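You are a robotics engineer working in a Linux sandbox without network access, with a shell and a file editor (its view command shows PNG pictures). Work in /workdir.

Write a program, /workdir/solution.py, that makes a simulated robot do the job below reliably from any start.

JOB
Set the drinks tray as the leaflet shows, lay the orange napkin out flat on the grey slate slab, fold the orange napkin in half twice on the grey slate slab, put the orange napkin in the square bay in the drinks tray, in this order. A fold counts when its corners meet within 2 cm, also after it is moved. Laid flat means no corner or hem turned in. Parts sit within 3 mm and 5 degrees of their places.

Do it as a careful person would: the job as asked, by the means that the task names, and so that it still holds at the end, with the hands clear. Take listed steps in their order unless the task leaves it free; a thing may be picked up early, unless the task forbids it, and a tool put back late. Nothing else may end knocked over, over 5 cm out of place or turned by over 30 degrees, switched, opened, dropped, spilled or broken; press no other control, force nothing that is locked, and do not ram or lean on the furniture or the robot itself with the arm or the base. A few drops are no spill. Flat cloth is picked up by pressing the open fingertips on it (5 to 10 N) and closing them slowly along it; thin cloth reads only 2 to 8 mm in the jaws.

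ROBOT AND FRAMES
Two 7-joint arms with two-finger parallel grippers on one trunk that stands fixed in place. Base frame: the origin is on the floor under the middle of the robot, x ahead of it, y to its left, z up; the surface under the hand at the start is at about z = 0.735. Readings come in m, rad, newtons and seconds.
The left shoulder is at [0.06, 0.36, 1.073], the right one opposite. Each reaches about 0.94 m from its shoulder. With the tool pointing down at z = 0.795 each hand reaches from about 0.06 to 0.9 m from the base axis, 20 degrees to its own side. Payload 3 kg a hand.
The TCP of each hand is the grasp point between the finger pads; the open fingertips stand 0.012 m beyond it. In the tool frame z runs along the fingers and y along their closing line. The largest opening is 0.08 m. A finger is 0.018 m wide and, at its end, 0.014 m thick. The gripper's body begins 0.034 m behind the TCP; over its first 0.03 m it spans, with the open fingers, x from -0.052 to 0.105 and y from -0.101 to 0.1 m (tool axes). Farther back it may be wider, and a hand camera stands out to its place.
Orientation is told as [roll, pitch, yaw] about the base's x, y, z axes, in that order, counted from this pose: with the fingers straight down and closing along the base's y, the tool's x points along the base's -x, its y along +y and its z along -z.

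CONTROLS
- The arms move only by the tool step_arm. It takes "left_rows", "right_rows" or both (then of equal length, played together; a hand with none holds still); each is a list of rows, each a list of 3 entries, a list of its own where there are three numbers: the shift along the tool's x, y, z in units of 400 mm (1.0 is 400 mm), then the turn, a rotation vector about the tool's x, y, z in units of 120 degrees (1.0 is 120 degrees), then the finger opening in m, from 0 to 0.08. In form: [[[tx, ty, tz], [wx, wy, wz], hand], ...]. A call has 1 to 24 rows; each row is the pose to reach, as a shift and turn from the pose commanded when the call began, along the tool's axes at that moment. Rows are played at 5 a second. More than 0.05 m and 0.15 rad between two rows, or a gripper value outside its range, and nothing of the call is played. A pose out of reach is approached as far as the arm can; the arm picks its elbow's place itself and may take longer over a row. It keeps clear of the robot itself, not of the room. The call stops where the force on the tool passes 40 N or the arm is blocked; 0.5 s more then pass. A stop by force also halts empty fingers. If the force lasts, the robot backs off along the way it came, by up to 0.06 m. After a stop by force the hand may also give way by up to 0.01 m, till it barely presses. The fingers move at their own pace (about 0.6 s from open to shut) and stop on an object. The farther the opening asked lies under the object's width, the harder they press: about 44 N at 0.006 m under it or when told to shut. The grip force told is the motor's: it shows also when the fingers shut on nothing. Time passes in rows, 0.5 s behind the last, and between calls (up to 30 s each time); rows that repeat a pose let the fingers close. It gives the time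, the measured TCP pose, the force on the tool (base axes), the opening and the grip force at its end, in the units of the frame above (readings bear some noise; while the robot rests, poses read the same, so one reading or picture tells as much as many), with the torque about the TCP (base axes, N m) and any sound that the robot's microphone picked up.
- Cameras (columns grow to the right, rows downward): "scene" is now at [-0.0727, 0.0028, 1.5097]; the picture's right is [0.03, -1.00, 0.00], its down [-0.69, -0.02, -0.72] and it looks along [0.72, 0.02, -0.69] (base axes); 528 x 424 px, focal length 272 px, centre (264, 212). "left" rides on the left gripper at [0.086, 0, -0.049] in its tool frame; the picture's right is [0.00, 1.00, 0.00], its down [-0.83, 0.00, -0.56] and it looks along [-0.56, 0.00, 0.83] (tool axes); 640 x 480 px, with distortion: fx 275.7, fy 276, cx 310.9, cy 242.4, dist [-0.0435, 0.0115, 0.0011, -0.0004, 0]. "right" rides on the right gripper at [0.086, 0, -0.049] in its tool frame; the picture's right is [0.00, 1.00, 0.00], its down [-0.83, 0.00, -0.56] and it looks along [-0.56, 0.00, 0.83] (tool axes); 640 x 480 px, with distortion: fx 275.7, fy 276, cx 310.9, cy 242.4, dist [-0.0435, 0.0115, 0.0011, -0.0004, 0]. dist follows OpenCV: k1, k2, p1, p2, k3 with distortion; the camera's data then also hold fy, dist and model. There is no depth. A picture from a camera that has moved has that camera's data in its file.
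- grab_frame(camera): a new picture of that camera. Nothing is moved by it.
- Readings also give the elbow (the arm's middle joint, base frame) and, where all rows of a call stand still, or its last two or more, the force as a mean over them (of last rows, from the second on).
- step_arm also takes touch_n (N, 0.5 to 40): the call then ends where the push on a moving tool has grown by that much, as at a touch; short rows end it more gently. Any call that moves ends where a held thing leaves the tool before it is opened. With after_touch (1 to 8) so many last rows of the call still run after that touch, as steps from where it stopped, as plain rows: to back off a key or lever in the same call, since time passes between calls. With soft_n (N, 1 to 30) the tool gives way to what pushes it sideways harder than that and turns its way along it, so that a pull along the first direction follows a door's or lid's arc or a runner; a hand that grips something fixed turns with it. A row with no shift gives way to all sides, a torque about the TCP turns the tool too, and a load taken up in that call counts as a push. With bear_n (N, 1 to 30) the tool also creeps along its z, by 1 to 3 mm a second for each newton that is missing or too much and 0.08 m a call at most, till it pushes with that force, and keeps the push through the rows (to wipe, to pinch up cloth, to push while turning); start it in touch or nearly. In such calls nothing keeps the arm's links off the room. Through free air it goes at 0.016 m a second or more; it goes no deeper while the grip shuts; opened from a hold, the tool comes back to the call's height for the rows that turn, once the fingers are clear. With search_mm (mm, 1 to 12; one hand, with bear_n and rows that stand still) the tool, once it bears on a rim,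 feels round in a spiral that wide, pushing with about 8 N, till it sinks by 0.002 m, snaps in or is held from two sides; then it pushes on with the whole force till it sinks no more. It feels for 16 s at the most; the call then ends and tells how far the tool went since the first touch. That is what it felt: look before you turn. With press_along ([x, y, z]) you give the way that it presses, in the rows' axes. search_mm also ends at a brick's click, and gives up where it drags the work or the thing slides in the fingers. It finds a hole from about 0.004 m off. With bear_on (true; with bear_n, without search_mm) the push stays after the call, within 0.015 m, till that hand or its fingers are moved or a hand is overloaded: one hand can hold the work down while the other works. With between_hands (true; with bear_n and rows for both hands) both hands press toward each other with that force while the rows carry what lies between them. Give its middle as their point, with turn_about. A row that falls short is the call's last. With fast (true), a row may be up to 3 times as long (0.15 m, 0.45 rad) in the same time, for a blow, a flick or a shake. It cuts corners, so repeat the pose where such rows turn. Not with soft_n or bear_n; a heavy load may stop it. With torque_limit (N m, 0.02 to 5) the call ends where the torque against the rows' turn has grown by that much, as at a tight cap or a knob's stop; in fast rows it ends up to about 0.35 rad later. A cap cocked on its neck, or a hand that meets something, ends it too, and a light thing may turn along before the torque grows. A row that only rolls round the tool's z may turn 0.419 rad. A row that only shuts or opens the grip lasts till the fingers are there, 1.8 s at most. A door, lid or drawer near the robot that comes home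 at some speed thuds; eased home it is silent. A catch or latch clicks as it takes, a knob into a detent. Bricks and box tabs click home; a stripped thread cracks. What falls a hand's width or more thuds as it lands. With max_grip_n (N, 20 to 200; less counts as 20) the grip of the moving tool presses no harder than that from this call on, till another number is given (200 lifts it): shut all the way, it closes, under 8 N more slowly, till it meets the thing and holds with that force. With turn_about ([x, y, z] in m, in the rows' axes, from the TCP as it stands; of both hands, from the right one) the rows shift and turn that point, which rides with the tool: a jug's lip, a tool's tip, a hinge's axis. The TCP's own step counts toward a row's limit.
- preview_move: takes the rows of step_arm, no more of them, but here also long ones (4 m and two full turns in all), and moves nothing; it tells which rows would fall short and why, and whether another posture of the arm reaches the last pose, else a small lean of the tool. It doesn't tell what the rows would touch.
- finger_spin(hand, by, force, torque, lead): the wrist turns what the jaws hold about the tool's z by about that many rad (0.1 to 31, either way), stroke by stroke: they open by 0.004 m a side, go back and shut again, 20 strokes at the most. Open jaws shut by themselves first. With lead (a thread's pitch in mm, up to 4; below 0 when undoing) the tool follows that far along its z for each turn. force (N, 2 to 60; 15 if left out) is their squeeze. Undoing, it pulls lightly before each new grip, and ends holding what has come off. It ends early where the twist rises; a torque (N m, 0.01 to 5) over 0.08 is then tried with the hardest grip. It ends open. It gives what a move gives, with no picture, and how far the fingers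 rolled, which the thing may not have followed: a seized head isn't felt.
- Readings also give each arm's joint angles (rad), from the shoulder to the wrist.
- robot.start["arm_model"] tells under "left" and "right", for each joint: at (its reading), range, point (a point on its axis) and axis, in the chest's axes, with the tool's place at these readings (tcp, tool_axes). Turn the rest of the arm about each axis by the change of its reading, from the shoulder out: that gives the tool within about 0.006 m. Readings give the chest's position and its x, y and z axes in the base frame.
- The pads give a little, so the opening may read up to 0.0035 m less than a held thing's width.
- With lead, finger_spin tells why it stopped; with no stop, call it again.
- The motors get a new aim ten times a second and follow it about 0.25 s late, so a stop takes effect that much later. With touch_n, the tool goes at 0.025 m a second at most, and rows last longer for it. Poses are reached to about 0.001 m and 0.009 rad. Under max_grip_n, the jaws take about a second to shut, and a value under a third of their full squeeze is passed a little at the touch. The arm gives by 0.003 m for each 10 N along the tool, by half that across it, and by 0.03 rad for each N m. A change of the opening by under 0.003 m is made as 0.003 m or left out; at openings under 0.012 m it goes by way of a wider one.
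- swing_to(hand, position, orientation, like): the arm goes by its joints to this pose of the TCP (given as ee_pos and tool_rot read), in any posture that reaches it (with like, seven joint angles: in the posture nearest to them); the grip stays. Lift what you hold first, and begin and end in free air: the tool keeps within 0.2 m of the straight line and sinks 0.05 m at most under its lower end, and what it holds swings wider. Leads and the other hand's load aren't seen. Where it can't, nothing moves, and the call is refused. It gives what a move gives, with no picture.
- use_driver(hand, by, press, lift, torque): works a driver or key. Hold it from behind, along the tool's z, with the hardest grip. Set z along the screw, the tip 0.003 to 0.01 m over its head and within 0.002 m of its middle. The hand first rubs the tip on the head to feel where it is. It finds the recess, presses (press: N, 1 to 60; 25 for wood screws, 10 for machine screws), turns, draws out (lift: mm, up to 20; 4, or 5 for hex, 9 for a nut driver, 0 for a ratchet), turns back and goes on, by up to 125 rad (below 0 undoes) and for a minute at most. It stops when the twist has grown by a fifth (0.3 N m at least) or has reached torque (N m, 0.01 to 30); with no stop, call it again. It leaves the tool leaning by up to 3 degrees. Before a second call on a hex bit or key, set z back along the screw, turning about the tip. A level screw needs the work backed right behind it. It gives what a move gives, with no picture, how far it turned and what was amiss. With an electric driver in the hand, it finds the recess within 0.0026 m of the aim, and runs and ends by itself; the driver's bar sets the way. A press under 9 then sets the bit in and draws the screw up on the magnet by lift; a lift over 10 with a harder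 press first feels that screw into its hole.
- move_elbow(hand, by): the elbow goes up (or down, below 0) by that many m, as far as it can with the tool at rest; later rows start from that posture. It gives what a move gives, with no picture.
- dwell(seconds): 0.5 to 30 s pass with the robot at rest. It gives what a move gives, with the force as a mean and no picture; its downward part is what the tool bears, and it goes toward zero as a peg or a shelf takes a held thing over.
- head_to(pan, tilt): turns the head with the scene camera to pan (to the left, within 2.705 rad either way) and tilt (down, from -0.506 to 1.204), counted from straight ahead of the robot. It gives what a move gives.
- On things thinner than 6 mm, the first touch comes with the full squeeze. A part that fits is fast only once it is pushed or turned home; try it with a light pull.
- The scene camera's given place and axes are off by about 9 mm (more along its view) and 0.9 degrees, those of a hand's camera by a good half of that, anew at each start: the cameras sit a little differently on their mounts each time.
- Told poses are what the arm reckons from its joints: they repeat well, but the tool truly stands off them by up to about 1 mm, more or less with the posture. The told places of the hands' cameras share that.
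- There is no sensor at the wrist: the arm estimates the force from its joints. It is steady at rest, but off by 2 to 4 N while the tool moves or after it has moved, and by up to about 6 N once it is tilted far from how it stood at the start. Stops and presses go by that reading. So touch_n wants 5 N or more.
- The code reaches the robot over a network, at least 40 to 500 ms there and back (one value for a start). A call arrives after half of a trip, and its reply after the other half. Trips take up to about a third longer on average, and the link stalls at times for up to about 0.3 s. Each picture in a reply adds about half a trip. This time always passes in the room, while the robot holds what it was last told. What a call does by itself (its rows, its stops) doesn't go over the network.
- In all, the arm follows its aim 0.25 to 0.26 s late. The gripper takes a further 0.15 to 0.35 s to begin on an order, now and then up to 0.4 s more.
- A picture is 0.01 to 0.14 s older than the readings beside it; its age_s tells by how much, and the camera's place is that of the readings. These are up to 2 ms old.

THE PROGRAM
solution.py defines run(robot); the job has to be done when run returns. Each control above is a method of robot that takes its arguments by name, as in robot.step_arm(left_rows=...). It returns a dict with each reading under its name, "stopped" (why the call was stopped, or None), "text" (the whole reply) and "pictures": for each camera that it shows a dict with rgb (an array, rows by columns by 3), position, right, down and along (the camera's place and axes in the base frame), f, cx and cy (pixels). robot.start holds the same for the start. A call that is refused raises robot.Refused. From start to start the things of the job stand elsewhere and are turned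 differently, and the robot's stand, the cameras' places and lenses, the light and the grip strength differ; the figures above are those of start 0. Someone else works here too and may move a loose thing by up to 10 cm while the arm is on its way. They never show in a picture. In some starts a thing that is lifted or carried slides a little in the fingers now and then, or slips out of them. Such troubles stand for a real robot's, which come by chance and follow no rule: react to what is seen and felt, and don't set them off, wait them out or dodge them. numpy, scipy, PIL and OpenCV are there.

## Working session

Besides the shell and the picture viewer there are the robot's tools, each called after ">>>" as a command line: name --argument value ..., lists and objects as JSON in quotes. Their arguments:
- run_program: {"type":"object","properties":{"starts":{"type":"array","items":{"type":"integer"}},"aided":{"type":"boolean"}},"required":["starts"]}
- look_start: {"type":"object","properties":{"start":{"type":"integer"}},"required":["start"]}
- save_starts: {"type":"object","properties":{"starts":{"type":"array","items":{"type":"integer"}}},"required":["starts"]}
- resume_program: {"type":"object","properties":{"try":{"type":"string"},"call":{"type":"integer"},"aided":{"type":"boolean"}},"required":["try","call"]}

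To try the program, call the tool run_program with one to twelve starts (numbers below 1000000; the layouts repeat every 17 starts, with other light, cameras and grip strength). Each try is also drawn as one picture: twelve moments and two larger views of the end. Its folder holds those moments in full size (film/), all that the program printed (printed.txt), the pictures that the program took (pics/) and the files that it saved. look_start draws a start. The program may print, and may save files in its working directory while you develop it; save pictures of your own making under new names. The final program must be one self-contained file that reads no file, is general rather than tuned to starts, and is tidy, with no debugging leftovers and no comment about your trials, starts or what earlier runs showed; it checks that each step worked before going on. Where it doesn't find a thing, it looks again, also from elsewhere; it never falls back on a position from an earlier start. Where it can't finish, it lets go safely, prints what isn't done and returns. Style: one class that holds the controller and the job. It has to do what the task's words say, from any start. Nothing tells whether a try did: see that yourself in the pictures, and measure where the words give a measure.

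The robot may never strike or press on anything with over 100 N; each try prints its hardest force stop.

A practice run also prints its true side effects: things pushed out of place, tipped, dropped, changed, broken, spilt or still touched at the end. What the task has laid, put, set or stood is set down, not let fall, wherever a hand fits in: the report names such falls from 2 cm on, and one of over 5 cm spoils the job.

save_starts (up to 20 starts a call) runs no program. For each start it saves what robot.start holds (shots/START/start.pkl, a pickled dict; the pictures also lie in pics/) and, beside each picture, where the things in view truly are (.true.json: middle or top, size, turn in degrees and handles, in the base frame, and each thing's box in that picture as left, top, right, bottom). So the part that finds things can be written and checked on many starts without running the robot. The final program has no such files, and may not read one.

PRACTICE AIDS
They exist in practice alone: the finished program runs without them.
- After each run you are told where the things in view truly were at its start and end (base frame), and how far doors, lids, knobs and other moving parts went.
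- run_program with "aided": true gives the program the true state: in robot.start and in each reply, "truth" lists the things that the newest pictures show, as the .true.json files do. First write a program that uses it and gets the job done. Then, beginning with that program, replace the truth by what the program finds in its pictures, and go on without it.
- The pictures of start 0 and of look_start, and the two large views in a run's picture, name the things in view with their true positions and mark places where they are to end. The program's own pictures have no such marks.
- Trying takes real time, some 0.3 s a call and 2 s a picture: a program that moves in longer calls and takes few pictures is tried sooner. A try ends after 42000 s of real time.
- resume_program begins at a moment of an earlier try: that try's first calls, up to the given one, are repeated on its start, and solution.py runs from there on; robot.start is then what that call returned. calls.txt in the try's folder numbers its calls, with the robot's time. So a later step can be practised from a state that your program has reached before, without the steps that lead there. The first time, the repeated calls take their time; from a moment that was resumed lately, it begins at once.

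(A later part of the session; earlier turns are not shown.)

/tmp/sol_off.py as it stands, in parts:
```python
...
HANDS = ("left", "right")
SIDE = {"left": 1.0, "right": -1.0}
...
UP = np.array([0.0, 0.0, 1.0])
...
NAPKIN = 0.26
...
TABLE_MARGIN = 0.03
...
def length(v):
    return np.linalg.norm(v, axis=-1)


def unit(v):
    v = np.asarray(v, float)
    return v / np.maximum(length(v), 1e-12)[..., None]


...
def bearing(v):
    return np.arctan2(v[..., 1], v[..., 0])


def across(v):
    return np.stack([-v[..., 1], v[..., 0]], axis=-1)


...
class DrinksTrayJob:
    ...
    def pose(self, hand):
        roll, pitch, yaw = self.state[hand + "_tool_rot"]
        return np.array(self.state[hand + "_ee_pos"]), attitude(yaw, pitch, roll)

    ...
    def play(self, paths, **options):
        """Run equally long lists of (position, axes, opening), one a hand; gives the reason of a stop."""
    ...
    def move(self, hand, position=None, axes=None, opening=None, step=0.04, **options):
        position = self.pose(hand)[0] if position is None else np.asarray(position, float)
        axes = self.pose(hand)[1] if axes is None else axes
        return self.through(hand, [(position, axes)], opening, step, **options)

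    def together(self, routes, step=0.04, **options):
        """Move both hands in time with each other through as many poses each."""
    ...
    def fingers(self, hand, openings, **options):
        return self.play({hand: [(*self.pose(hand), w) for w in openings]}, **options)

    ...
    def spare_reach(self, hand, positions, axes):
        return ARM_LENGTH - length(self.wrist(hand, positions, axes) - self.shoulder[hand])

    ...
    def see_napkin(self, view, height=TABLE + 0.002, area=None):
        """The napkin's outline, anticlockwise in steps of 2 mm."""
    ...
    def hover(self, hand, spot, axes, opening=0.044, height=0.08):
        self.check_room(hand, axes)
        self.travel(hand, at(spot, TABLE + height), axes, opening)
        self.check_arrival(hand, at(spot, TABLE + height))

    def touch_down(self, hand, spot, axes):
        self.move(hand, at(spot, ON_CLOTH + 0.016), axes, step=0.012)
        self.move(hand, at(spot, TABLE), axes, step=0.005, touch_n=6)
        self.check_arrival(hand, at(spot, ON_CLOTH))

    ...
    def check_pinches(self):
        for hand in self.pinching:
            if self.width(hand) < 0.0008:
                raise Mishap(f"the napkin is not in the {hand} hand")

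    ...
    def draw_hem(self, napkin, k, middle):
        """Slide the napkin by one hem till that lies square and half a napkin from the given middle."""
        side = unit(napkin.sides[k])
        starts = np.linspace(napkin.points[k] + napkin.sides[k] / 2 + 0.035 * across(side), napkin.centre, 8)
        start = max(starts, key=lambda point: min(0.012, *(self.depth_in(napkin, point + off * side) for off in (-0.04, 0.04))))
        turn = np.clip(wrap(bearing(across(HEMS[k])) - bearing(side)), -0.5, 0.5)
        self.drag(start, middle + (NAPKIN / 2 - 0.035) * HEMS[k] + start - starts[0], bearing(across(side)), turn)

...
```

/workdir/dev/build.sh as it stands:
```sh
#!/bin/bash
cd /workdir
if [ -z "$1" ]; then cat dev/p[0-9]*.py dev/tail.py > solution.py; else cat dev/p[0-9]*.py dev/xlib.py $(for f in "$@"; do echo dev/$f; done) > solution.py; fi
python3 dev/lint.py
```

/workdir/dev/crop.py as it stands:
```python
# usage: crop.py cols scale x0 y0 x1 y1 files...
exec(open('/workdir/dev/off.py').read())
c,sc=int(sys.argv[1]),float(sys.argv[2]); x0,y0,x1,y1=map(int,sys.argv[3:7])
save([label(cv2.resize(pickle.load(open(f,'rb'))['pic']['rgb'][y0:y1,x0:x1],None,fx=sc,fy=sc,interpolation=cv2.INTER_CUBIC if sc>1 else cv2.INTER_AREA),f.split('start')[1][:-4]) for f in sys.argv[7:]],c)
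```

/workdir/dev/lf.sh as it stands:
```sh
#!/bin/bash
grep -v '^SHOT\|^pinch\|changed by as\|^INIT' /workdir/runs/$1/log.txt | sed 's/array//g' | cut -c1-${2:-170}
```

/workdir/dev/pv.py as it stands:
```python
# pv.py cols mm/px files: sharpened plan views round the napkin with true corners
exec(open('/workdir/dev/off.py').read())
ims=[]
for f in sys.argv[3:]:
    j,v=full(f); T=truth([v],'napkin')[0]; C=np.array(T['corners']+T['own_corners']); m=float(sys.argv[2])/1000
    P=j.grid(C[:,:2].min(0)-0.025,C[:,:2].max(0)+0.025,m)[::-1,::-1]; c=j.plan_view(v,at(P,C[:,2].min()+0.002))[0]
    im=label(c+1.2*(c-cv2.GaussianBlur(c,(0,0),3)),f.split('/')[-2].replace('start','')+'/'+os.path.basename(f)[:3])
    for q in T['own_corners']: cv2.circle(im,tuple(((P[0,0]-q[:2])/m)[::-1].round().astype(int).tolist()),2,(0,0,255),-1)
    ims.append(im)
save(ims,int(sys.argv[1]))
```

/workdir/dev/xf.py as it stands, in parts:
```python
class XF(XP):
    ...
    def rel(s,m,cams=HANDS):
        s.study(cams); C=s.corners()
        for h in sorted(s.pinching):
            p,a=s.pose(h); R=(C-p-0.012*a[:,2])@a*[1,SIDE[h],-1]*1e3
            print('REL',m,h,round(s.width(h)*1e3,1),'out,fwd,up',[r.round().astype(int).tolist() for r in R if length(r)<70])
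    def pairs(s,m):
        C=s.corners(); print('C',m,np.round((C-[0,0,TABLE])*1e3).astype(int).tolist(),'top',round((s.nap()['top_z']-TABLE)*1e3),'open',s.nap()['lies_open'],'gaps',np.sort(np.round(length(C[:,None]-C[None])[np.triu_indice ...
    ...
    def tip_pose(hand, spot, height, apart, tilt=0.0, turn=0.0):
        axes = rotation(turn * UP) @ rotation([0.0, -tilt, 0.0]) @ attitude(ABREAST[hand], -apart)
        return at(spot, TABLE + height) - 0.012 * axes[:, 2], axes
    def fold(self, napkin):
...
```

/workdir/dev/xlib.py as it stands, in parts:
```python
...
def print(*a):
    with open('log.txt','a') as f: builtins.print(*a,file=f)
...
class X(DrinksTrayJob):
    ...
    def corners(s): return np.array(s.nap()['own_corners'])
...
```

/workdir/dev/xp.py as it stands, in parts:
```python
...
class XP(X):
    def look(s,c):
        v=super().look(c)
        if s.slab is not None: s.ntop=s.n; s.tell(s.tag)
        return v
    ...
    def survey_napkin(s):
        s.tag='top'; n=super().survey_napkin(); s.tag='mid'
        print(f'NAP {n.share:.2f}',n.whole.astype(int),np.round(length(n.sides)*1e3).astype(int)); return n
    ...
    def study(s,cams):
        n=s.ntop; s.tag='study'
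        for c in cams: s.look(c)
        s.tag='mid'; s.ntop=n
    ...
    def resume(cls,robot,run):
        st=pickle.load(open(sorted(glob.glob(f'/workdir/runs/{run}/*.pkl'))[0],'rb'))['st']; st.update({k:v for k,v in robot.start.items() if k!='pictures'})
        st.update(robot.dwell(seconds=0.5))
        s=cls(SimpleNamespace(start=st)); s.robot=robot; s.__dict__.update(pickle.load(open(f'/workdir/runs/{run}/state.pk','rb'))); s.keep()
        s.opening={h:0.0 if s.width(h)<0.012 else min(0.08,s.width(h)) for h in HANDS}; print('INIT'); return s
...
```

```bash
cd /workdir; dev/lf.sh 026_start3 200; python3 dev/pv.py 5 1 $(ls runs/026_start3/*top.pkl | tail -3)
```

```text
NAP 0.94 [1 1 1 0] [245 253 249 258]
NAP 1.01 [1 1 1 1] [254 259 260 260]
FLAT 587.2
REL apex left 1.8 out,fwd,up [[13, 1, 13]]
REL apex right 2.1 out,fwd,up [[14, 0, 0]]
C apex [[548, 459, 121], [548, 199, 103], [668, 198, 4], [674, 456, 1]] top 123 open 0.52 gaps [156 174 258 261 304 310]
REL down left 1.8 out,fwd,up [[14, 0, 13], [11, 23, -8]]
REL down right 2.1 out,fwd,up [[14, 0, -1], [15, 19, -4]]
NAP 0.52 [1 1 1 1] [121 261 131 268]
C 1 [[678, 455, 2], [668, 195, 16], [669, 198, 1], [679, 456, 1]] top 16 open 0.48 gaps [  2  15 257 258 261 262]
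NAP 0.52 [1 1 1 1] [261 123 260 131]
C turn [[574, 340, 2], [833, 305, 16], [831, 306, 1], [573, 341, 1]] top 16 open 0.49 gaps [  2  15 259 260 262 263]
REL apex left 1.8 out,fwd,up [[9, 0, 10]]
REL apex right 1.9 out,fwd,up []
C apex [[548, 317, 118], [673, 319, 15], [683, 308, 1], [508, 233, -11]] top 122 open 0.31 gaps [ 20 159 162 179 188 191]
REL down left 1.8 out,fwd,up [[8, 0, 9], [19, 15, 5], [9, 25, -9]]
REL down right 2.2 out,fwd,up []
  !left [ -7.9  -0.3 -50.2] 725.4 250.6 [0.6905, 0.3032, 0.7568] [-0.002, -0.002, -1.503] [-0.2, 1.9, 0.8] 0.0198 0.2  ['right hand out of reach, approached as far as the arm can: row 5 (row 5: the ar
  !right [-12.4  -1.8 -53. ] 725.4 250.6 [0.6918, 0.2026, 0.7552] [-0.106, -0.347, 1.679] [-1.3, -1.9, 1.5] 0.02 0.0  ['right hand out of reach, approached as far as the arm can: row 5 (row 5: the arm
NAP 0.28 [0 1 0 1] [131 126 123 137]
C 2 [[680, 311, 3], [673, 322, 15], [681, 314, 1], [555, 216, 14]] top 33 open 0.26 gaps [  4  18  18 157 159 160]
```

View /workdir/v/a.png

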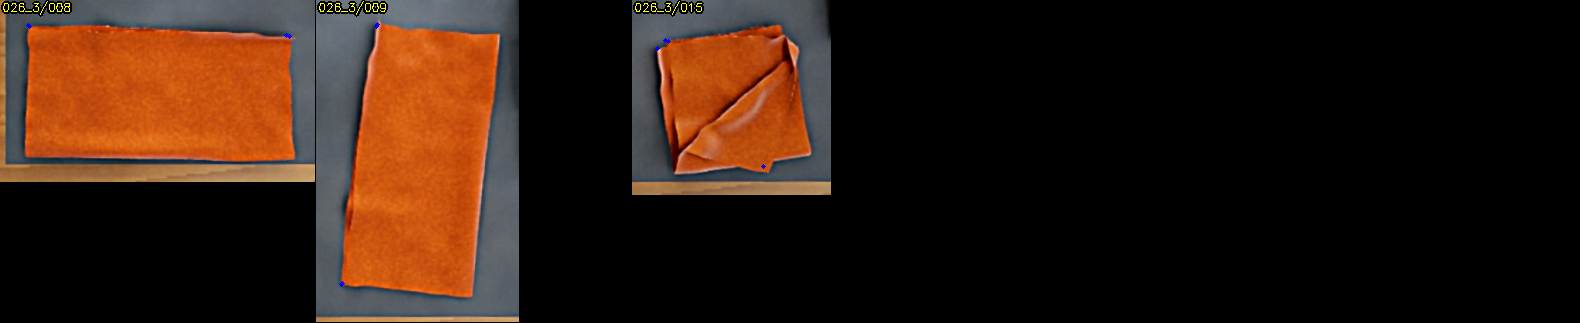

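```bash
cd /workdir
grep -h "^pinch" runs/026_start3/log.txt runs/023_start3/log.txt | cut -c1-130; grep -n "grab_frame" runs/026_start3/calls.txt | tail -15 | cut -d: -f2 | tr '\n' ';'; grep "changed by" runs/026_start3/log.txt | cut -c1-120 | tail -3
```

```text
pinch 611.8 43.7 [0.5786, 0.2069, 0.7486] [-0.012, -0.005, 1.6] [-1.6, -1.5, 8.0] 0.0021 17.9  []
pinch 623.0 70.6 [0.5758, 0.4409, 0.7504] [0.009, 0.0, -1.541] [-3.4, 3.1, 9.1] 0.0045 18.4  []
pinch 696.0 175.6 [0.564, 0.2171, 0.7505] [-0.033, -0.349, 1.484] [-1.5, -4.7, 9.7] 0.0019 17.7  []
pinch 708.2 204.2 [0.5557, 0.3173, 0.7492] [0.03, 0.002, -1.665] [-0.5, 0.1, 7.0] 0.0026 17.1  []
pinch 610.9 50.7 [0.5774, 0.2124, 0.7487] [-0.002, -0.009, 1.571] [-0.4, -3.3, 8.1] 0.0021 17.9  []
pinch 622.8 86.1 [0.5816, 0.4448, 0.7495] [0.007, -0.005, -1.569] [-2.2, 1.5, 9.0] 0.0054 16.8  []
pinch 705.1 225.2 [0.5738, 0.213, 0.7509] [0.0, -0.283, 1.609] [1.1, -2.6, 8.4] 0.0019 18.1  []
pinch 716.9 257.7 [0.5566, 0.3034, 0.7506] [0.003, -0.276, -1.524] [1.1, 0.3, 6.8] 0.0019 17.6  []
257 571.5 s grab_frame;264 587.4 s grab_frame;268 601.7 s grab_frame;274 614.8 s grab_frame;281 630.3 s grab_frame;282 630.7 s grab_frame;284 635.7 s grab_frame;290 655.1 s grab_frame;297 673.2 s grab_frame;301 687.7 s grab_frame;307 699.0 s grab_frame;314 715.1 s grab_frame;315 715.5 s grab_frame;317 720.7 s grab_frame;323 739.1 s grab_frame;  !left [ 0.4  0.2 14. ] 662.5 134.3 [0.6105, 0.324, 0.749] [0.0, -0.003, -0.005] [0.2, 0.7, -0.1] 0.0798 0.2 stopped in
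  !right [-0.3 -0.4 15.7] 691.3 166.4 [0.5621, 0.2163, 0.7507] [-0.03, -0.351, 1.485] [-1.5, -3.1, 1.3] 0.0442 0.1 stopp
  !left [ 0.8 -0.5 13.9] 702.7 191.5 [0.5554, 0.3173, 0.7489] [0.032, 0.0, -1.665] [-0.1, 0.5, 2.2] 0.0437 0.1 stopped i
```

```bash
cd /workdir && cat > dev/x14.py <<'E'
def trial(s,point,line,way,L,w,roll,force=8,side=0.012,tag='',shots=(0.03,0.018,0.012,0.006)):
    spot,axes=s.tip_pose('left',point-side*line+(L-w/2)*way,0.002,0,roll*np.sign(way[0]),bearing(-across(line)))
    s.hover('left',spot,axes,w); s.touch_down('left',spot,axes); s.pinching={'left'}
    print('TRIAL',tag,L,w,roll,force,s.pose('left')[0][2])
    for stop in [q for q in shots if q<w]+[0]:
        s.fingers('left',[w,w,*np.arange(w,stop+0.002,-0.004),stop,stop],bear_n=force,press_along=(-UP@axes).tolist(),max_grip_n=20); w=stop
        s.rel(f"{s.pose('left')[0][2]:.4f}",['left'])
    s.move('left',s.pose('left')[0]+0.03*UP,step=0.01); s.rel('up',['left'])
@guarded
def run(robot):
    s=XF.resume(robot,'019_start3')
    n=s.see_napkin(s.look('left')); line=-unit(n.sides[3]); way=-across(line)
    trial(s,n.points[3],line,way,0.022,0.026,0.06)
E
dev/build.sh xp.py xf.py x14.py && SEE=1 FLAT=1 H=30 python3 dev/mock.py runs/019_start3/080top.pkl | tail -1 | cut -c1-120; grep -c CRASH /tmp/mock/log.txt
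```

```text
UNUSED {'fold_once', 'spread_napkin', 'stow', 'fold_again', 'rays'}
ok 9 calls 19 s
0
```

>>> resume_program --try "026_start3" --call 297 --aided true

```text
start 3: the program ran to its end; ended at 698 s after 15 calls; force stops 0; side effects: orange napkin is still touched; picture: runs/027_start3/film.png
truly, at the start (base frame, m): walnut drinks tray middle [0.796, -0.043, 0.746], turned -87.0 degrees; walnut wine decanter middle [0.932, -0.327, 0.799], turned 167.0 degrees; amber glass stopper middle [0.736, -0.292, 0.754], turned -81.0 degrees; green liqueur glass middle [0.637, 0.107, 0.762], turned -52.0 degrees; green liqueur glass middle [0.574, -0.005, 0.762], turned -92.0 degrees; green liqueur glass middle [0.61, -0.161, 0.762], turned 88.0 degrees; green liqueur glass middle [0.629, -0.069, 0.762], turned -168.0 degrees; green liqueur glass middle [0.54, -0.11, 0.762], turned 18.0 degrees; green liqueur glass middle [0.652, -0.307, 0.762], turned -118.0 degrees; yellow olive pot middle [0.819, -0.303, 0.759], turned 5.0 degrees; yellow pot lid middle [0.563, -0.26, 0.75], turned -92.0 degrees; orange napkin middle [0.712, 0.366, 0.751], its own corners [[0.708, 0.426, 0.736], [0.778, 0.365, 0.736], [0.714, 0.301, 0.736], [0.622, 0.434, 0.736]], 33% lying open; grey slate slab top [0.72, 0.313, 0.735], turned 0.0 degrees; square bay in the drinks tray top [0.791, 0.052, 0.743], turned -87.0 degrees; brass acorn cap middle [0.785, 0.515, 0.747], turned -90.0 degrees; green roof middle [0.645, 0.597, 0.759], turned -90.0 degrees
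truly, at the end (base frame, m): walnut drinks tray middle [0.797, -0.043, 0.746], turned -86.0 degrees; walnut wine decanter middle [0.844, -0.076, 0.807], turned 160.0 degrees; amber glass stopper middle [0.845, -0.076, 0.875], turned -51.0 degrees; green liqueur glass middle [0.742, -0.21, 0.77], turned -29.0 degrees; green liqueur glass middle [0.87, -0.202, 0.77], turned -69.0 degrees; green liqueur glass middle [0.804, -0.149, 0.77], turned 60.0 degrees; green liqueur glass middle [0.738, -0.154, 0.77], turned -160.0 degrees; green liqueur glass middle [0.806, -0.206, 0.77], turned 3.0 degrees; green liqueur glass middle [0.868, -0.146, 0.77], turned -98.0 degrees; yellow olive pot middle [0.749, -0.082, 0.767], turned -3.0 degrees; yellow pot lid middle [0.749, -0.083, 0.799], turned -145.0 degrees; orange napkin middle [0.685, 0.271, 0.741], its own corners [[0.583, 0.338, 0.766], [0.815, 0.318, 0.75], [0.823, 0.306, 0.736], [0.583, 0.339, 0.765]], 47% lying open; grey slate slab top [0.72, 0.313, 0.735], turned 0.0 degrees; square bay in the drinks tray top [0.791, 0.052, 0.743], turned -86.0 degrees; green roof middle [0.645, 0.597, 0.759], turned -90.0 degrees; small round cheese middle [0.58, 0.742, 0.756], turned 120.0 degrees
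```

```bash
cd /workdir; dev/lf.sh 027_start3 200; python3 dev/crop.py 4 1.7 220 290 400 440 runs/027_start3/*study.pkl
```

```text
TRIAL  0.022 0.026 0.06 8 0.7491
REL 0.7488 left 17.0 out,fwd,up [[11, -7, 1], [12, -7, 0]]
REL 0.7486 left 11.8 out,fwd,up [[11, -4, 1], [13, -5, 0]]
REL 0.7498 left 7.8 out,fwd,up [[11, -3, 1], [12, -2, -1]]
REL 0.7497 left 7.4 out,fwd,up [[11, -3, 1], [12, -2, -1]]
REL up left 2.1 out,fwd,up [[10, 1, 3], [11, 0, 2]]
```

View /workdir/v/a.png

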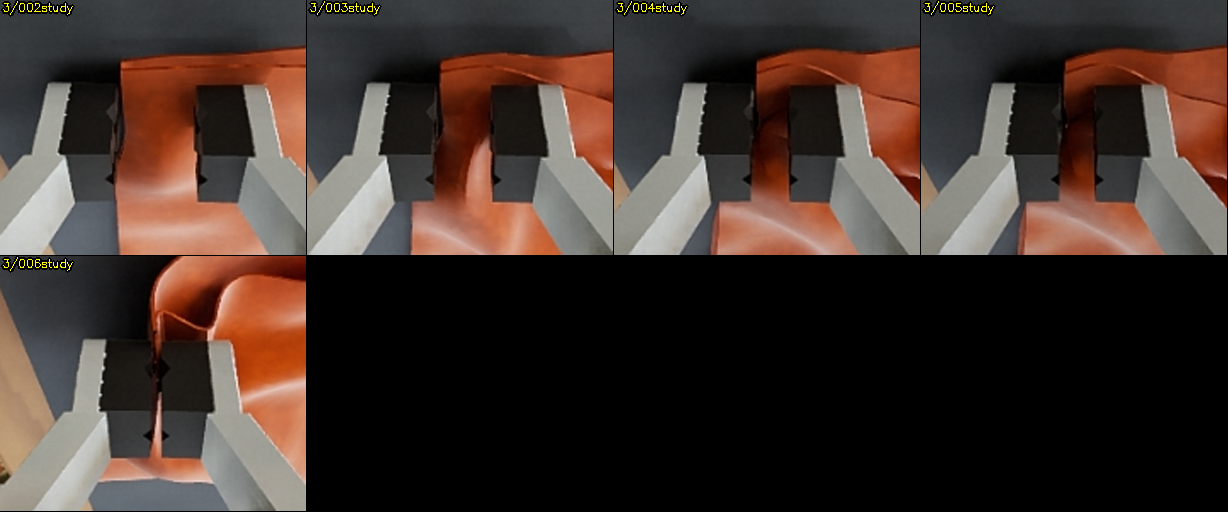

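```bash
cd /workdir; grep -o "\['right hand out.*" runs/026_start3/log.txt | head -1 | cut -c1-260
cat > dev/x14b.py <<'E'
@guarded
def run(robot):
    s=XF.resume(robot,'019_start3')
    n=s.see_napkin(s.look('left'))
    s.ROLL=0.06; s.W=0.028; s.INSET=0.009; s.LOW=0.01; s.E=0.017; s.WIPE=0.035; s.fold(n); n=s.survey_napkin(); s.pairs(2)
E
dev/build.sh xp.py xf.py x14b.py
```

```text
['right hand out of reach, approached as far as the arm can: row 5 (row 5: the arm is stretched; short by 0.004 m and 0.0 rad)']
UNUSED {'stow', 'fold_once', 'fold_again', 'rays', 'spread_napkin'}
```

>>> resume_program --try "026_start3" --call 297 --aided true

```text
start 3: the program ran to its end; ended at 699 s after 11 calls; force stops 0; side effects: orange napkin is still touched; picture: runs/028_start3/film.png
truly, at the start (base frame, m): walnut drinks tray middle [0.796, -0.043, 0.746], turned -87.0 degrees; walnut wine decanter middle [0.932, -0.327, 0.799], turned 167.0 degrees; amber glass stopper middle [0.736, -0.292, 0.754], turned -81.0 degrees; green liqueur glass middle [0.637, 0.107, 0.762], turned -52.0 degrees; green liqueur glass middle [0.574, -0.005, 0.762], turned -92.0 degrees; green liqueur glass middle [0.61, -0.161, 0.762], turned 88.0 degrees; green liqueur glass middle [0.629, -0.069, 0.762], turned -168.0 degrees; green liqueur glass middle [0.54, -0.11, 0.762], turned 18.0 degrees; green liqueur glass middle [0.652, -0.307, 0.762], turned -118.0 degrees; yellow olive pot middle [0.819, -0.303, 0.759], turned 5.0 degrees; yellow pot lid middle [0.563, -0.26, 0.75], turned -92.0 degrees; orange napkin middle [0.712, 0.366, 0.751], its own corners [[0.708, 0.426, 0.736], [0.778, 0.365, 0.736], [0.714, 0.301, 0.736], [0.622, 0.434, 0.736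]], 33% lying open; grey slate slab top [0.72, 0.313, 0.735], turned 0.0 degrees; square bay in the drinks tray top [0.791, 0.052, 0.743], turned -87.0 degrees; brass acorn cap middle [0.785, 0.515, 0.747], turned -90.0 degrees; green roof middle [0.645, 0.597, 0.759], turned -90.0 degrees
truly, at the end (base frame, m): walnut drinks tray middle [0.797, -0.043, 0.746], turned -86.0 degrees; walnut wine decanter middle [0.844, -0.076, 0.807], turned 160.0 degrees; yellow olive pot middle [0.749, -0.082, 0.767], turned -3.0 degrees; orange napkin middle [0.697, 0.265, 0.737], its own corners [[0.574, 0.34, 0.737], [0.834, 0.305, 0.751], [0.831, 0.306, 0.736], [0.573, 0.341, 0.736]], 48% lying open; grey slate slab top [0.72, 0.313, 0.735], turned 0.0 degrees; square bay in the drinks tray top [0.791, 0.052, 0.743], turned -86.0 degrees; green roof middle [0.645, 0.597, 0.759], turned -90.0 degrees; brass acorn cap middle [0.785, 0.515, 0.747], turned -90.0 degrees; brass acorn cap middle [0.785, 0.565, 0.747], turned -90.0 degrees; brass acorn cap middle [0.84, 0.515, 0.747], turned -90.0 degrees; brass acorn cap middle [0.84, 0.565, 0.747], turned -90.0 degrees; small round cheese middle [0.58, 0.742, 0.756], turned 120.0 degrees; slatted rack middle [0.825, 0.662, 0.759], turned -90.0 degrees; small round cheese middle [0.58, 0.812, 0.756], turned 50.0 degrees; narrow walnut board middle [0.58, 0.847, 0.739], turned -90.0 degrees
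```

```bash
cd /workdir; dev/lf.sh 028_start3 200; python3 dev/pv.py 5 0.5 $(ls runs/028_start3/*top.pkl | tail -3); tail -1 runs/028_start3/calls.txt
```

```text
  !right [-0.3  0.8 -0.2] 697.0 21.8 [0.5704, 0.2167, 0.7509] [-0.061, -0.344, 1.489] [-1.1, -3.0, 1.1] 0.0 23.2 stopped in row 8 (right hand): the held thing left the tool; the comma []
CRASH  s.INSET=0.009; s.LOW=0.01; s.E=0.017; s.WIPE=0.035; s.fold(n); n=s.survey_napkin(); s.pairs(2)
                                                                                ~~~~~~^^^
  File "solution.py", line 1739, in fold
    self.pinch(hand, spot[:2], axes, self.FORCE)
    ~~~~~~~~~~^^^^^^^^^^^^^^^^^^^^^^^^^^^^^^^^^^
  File "solution.py", line 1674, in pinch
    try: super().pinch(h,spot,axes,*a)
         ~~~~~~~~~~~~~^^^^^^^^^^^^^^^^
  File "solution.py", line 1292, in pinch
    self.check_pinches()
    ~~~~~~~~~~~~~~~~~~^^
  File "solution.py", line 1297, in check_pinches
    raise Mishap(f"the napkin is not in the {hand} hand")
<run_path>.Mishap: the napkin is not in the right hand

308 699.2 s step_armls: cannot access 'runs/028_start3/*top.pkl': No such file or directory
Traceback (most recent call last):
  File "/workdir/dev/pv.py", line 10, in <module>
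    save(ims,int(sys.argv[1]))
    ~~~~^^^^^^^^^^^^^^^^^^^^^^
  File "<string>", line 22, in save
ValueError: max() iterable argument is empty
```

View /workdir/v/a.png

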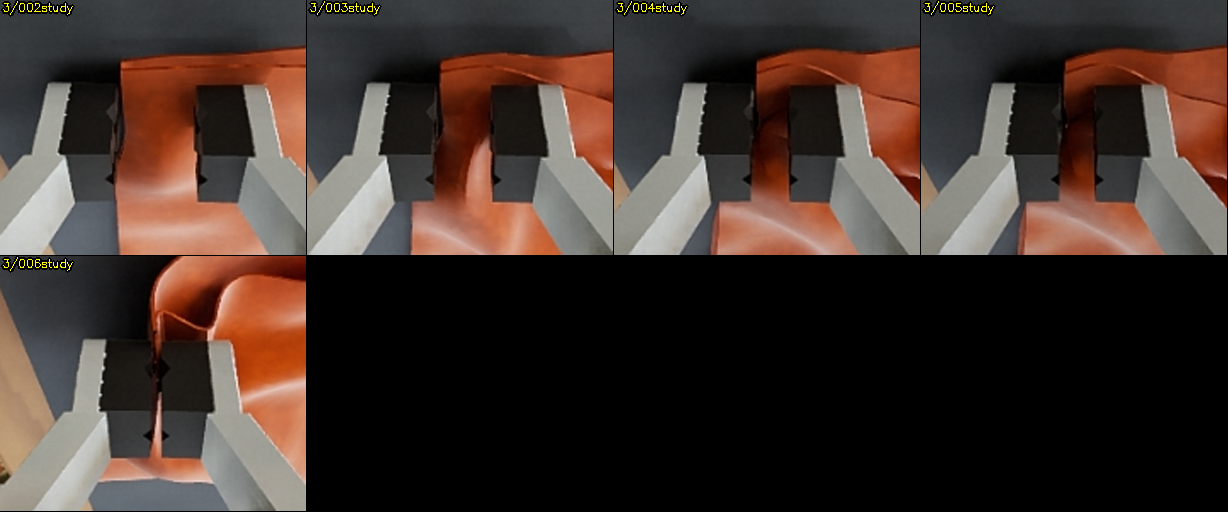

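```bash
cd /workdir && cat >> dev/xf.py <<'E'
    def pinch_both(self, poses, force):
        self.together({hand: [(p + 0.02 * UP, a)] for hand, (p, a) in poses.items()}, 0.012)
        for hand, (p, a) in poses.items(): self.touch_down(hand, p, a)
        for _ in range(3):
            w = min(max(map(self.width, poses)), 0.08)
            if not self.play({hand: [(*self.pose(hand), o) for o in (w, w, w, *np.arange(w, 0.004, -0.004), 0, 0)] for hand in poses}, bear_n=force, press_along=unit(sum(-UP @ a for p,a in poses.values())).tolist(), max_grip_n=20): break
        self.play({hand: [(*self.pose(hand), 0)] for hand in poses})
        self.pinching |= set(poses); self.check_pinches()
    def midfold(self, napkin, w=0.056, off=0.0, force=10, sidein=0.016):
        edge = self.slab[0, 0] - TABLE_MARGIN
        width = length(napkin.sides[[1, 3]]).mean(); apart = {"left": 0.0, "right": 0.36}
        x = next(x for x in edge + np.arange(0.145, 0.0, -0.005) if self.spare_reach("right", *self.tip_pose("right", (x, self.stage[1] - 0.11), 0.003, 0.36)) > 0.012)
        if abs(napkin.points[:, 0].mean() - x) > 0.012:
            self.draw_hem(napkin, 3, np.array([x, self.stage[1] + (width - NAPKIN) / 2]))
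            napkin = self.survey_napkin()
        self.pairs('out')
        middles = {"right": napkin.points[:2].mean(axis=0), "left": napkin.points[2:].mean(axis=0)}
        crease = unit(middles["left"] - middles["right"])
        spots = {hand: middles[hand] - SIDE[hand] * sidein * crease + (off, 0) for hand in HANDS}
        poses = {hand: self.tip_pose(hand, spots[hand], 0.003, apart[hand], 0, bearing(-across(crease))) for hand in HANDS}
        for hand, (p, a) in poses.items():
            self.hover(hand, p[:2] + SIDE[hand] * 0.05 * crease * (hand == "left"), a, w, 0.1)
        self.together({hand: [(p + 0.07 * UP, a)] for hand, (p, a) in poses.items()})
        self.pinch_both(poses, force)
        span = length(spots["left"] - spots["right"])
        lanes = {"right": self.stage[1] - NAPKIN / 2 + sidein}; lanes["left"] = lanes["right"] + span
        def pose(hand, x, height):
            return next((p for tilt in np.arange(0, 0.5, 0.02) for p in [self.tip_pose(hand, (x, lanes[hand]), height, apart[hand], tilt)] if self.spare_reach(hand, *p) > 0.003),
                        self.tip_pose(hand, (x, lanes[hand]), height, apart[hand], 0.5))
        def go(stops, step):
            self.together({hand: [pose(hand, *stop) for stop in stops] for hand in HANDS}, step)
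        def rel(m,cams):
            self.study(cams); p,a=self.pose('left'); print('REL',m,[round(self.width(h)*1e3,1) for h in HANDS],((self.corners()-p-0.012*a[:,2])*1e3).round().astype(int).tolist())
        rel('low',['left'])
        go([(x - 0.02, 0.135), (edge - 0.05, 0.135), (edge - 0.05, 0.04)], 0.015)
        rel('hang',['left'])
        end = self.slab[0, 0] + 0.11
        go([(edge + 0.03, 0.025), (end - 0.03, 0.015), (end, 0.012)], 0.01)
        rel('down',['left'])
        self.play({hand: [(*self.pose(hand), 0.02)] * 3 for hand in HANDS}); self.pinching.clear()
        go([(end + 0.04, 0.018), (end + 0.03, 0.07)], 0.008)
E
cat > dev/x14b.py <<'E'
@guarded
def run(robot):
    s=XF.resume(robot,'019_start3')
    n=s.see_napkin(s.look('left'))
    s.midfold(n); n=s.survey_napkin(); s.pairs(2)
E
dev/build.sh xp.py xf.py x14b.py;  SEE=1 FLAT=1 H=30 python3 dev/mock.py runs/026_start3/009top.pkl | tail -1 | cut -c1-120; grep -c CRASH /tmp/mock/log.txt
```

```text
UNUSED {'rays', 'fold_again', 'fold_once', 'stow', 'spread_napkin'}
ok 26 calls 101 s
0
```

>>> resume_program --try "026_start3" --call 297 --aided true

```text
start 3: the program ran to its end; ended at 759 s after 32 calls; force stops 0; side effects: none; picture: runs/029_start3/film.png
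truly, at the start (base frame, m): walnut drinks tray middle [0.796, -0.043, 0.746], turned -87.0 degrees; walnut wine decanter middle [0.932, -0.327, 0.799], turned 167.0 degrees; amber glass stopper middle [0.736, -0.292, 0.754], turned -81.0 degrees; green liqueur glass middle [0.637, 0.107, 0.762], turned -52.0 degrees; green liqueur glass middle [0.574, -0.005, 0.762], turned -92.0 degrees; green liqueur glass middle [0.61, -0.161, 0.762], turned 88.0 degrees; green liqueur glass middle [0.629, -0.069, 0.762], turned -168.0 degrees; green liqueur glass middle [0.54, -0.11, 0.762], turned 18.0 degrees; green liqueur glass middle [0.652, -0.307, 0.762], turned -118.0 degrees; yellow olive pot middle [0.819, -0.303, 0.759], turned 5.0 degrees; yellow pot lid middle [0.563, -0.26, 0.75], turned -92.0 degrees; orange napkin middle [0.712, 0.366, 0.751], its own corners [[0.708, 0.426, 0.736], [0.778, 0.365, 0.736], [0.714, 0.301, 0.736], [0.622, 0.434, 0.736]], 33% lying open; grey slate slab top [0.72, 0.313, 0.735], turned 0.0 degrees; square bay in the drinks tray top [0.791, 0.052, 0.743], turned -87.0 degrees; brass acorn cap middle [0.785, 0.515, 0.747], turned -90.0 degrees; green roof middle [0.645, 0.597, 0.759], turned -90.0 degrees
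truly, at the end (base frame, m): walnut drinks tray middle [0.797, -0.043, 0.746], turned -86.0 degrees; walnut wine decanter middle [0.844, -0.076, 0.807], turned 160.0 degrees; amber glass stopper middle [0.845, -0.076, 0.875], turned -51.0 degrees; green liqueur glass middle [0.742, -0.21, 0.77], turned -29.0 degrees; green liqueur glass middle [0.87, -0.202, 0.77], turned -69.0 degrees; green liqueur glass middle [0.804, -0.149, 0.77], turned 60.0 degrees; green liqueur glass middle [0.738, -0.154, 0.77], turned -160.0 degrees; green liqueur glass middle [0.806, -0.206, 0.77], turned 3.0 degrees; green liqueur glass middle [0.868, -0.146, 0.77], turned -98.0 degrees; yellow olive pot middle [0.749, -0.082, 0.767], turned -3.0 degrees; yellow pot lid middle [0.749, -0.083, 0.799], turned -145.0 degrees; orange napkin middle [0.613, 0.264, 0.739], its own corners [[0.547, 0.329, 0.736], [0.585, 0.337, 0.736], [0.56, 0.326, 0.736], [0.53, 0.317, 0.737]], 28% lying open; grey slate slab top [0.72, 0.313, 0.735], turned 0.0 degrees; square bay in the drinks tray top [0.791, 0.052, 0.743], turned -86.0 degrees; brass acorn cap middle [0.785, 0.515, 0.747], turned -90.0 degrees; brass acorn cap middle [0.84, 0.515, 0.747], turned -90.0 degrees
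```

```bash
cd /workdir; dev/lf.sh 029_start3 200; grep grab runs/029_start3/calls.txt | tail -6 | tr '\n' ';'; python3 dev/pv.py 5 0.6 $(ls runs/029_start3/*top.pkl | tail -1)
```

```text
NAP 0.52 [1 1 1 1] [265 123 262 128]
C out [[521, 325, 2], [785, 316, 16], [782, 317, 1], [519, 327, 1]] top 16 open 0.48 gaps [  3  15 261 263 265 267]
REL low [10.2, 2.6] [[-111, 16, 0], [108, 9, 15], [107, 9, -1], [-113, 17, -1]]
REL hang [2.9, 2.4] [[-11, 18, -110], [26, 19, -87], [18, 8, -106], [-12, -6, -137]]
REL down [3.4, 2.4] [[-118, 7, -13], [-69, 27, -13], [-96, 14, -13], [-126, 2, -12]]
NAP 0.29 [1 1 1 1] [136 129 143 121]
C 2 [[547, 329, 1], [585, 337, 1], [560, 326, 1], [530, 317, 2]] top 18 open 0.28 gaps [13 21 27 31 39 59]
299 674.7 s grab_frame;306 690.8 s grab_frame;318 727.3 s grab_frame;321 734.7 s grab_frame;323 740.3 s grab_frame;329 758.9 s grab_frame;
```

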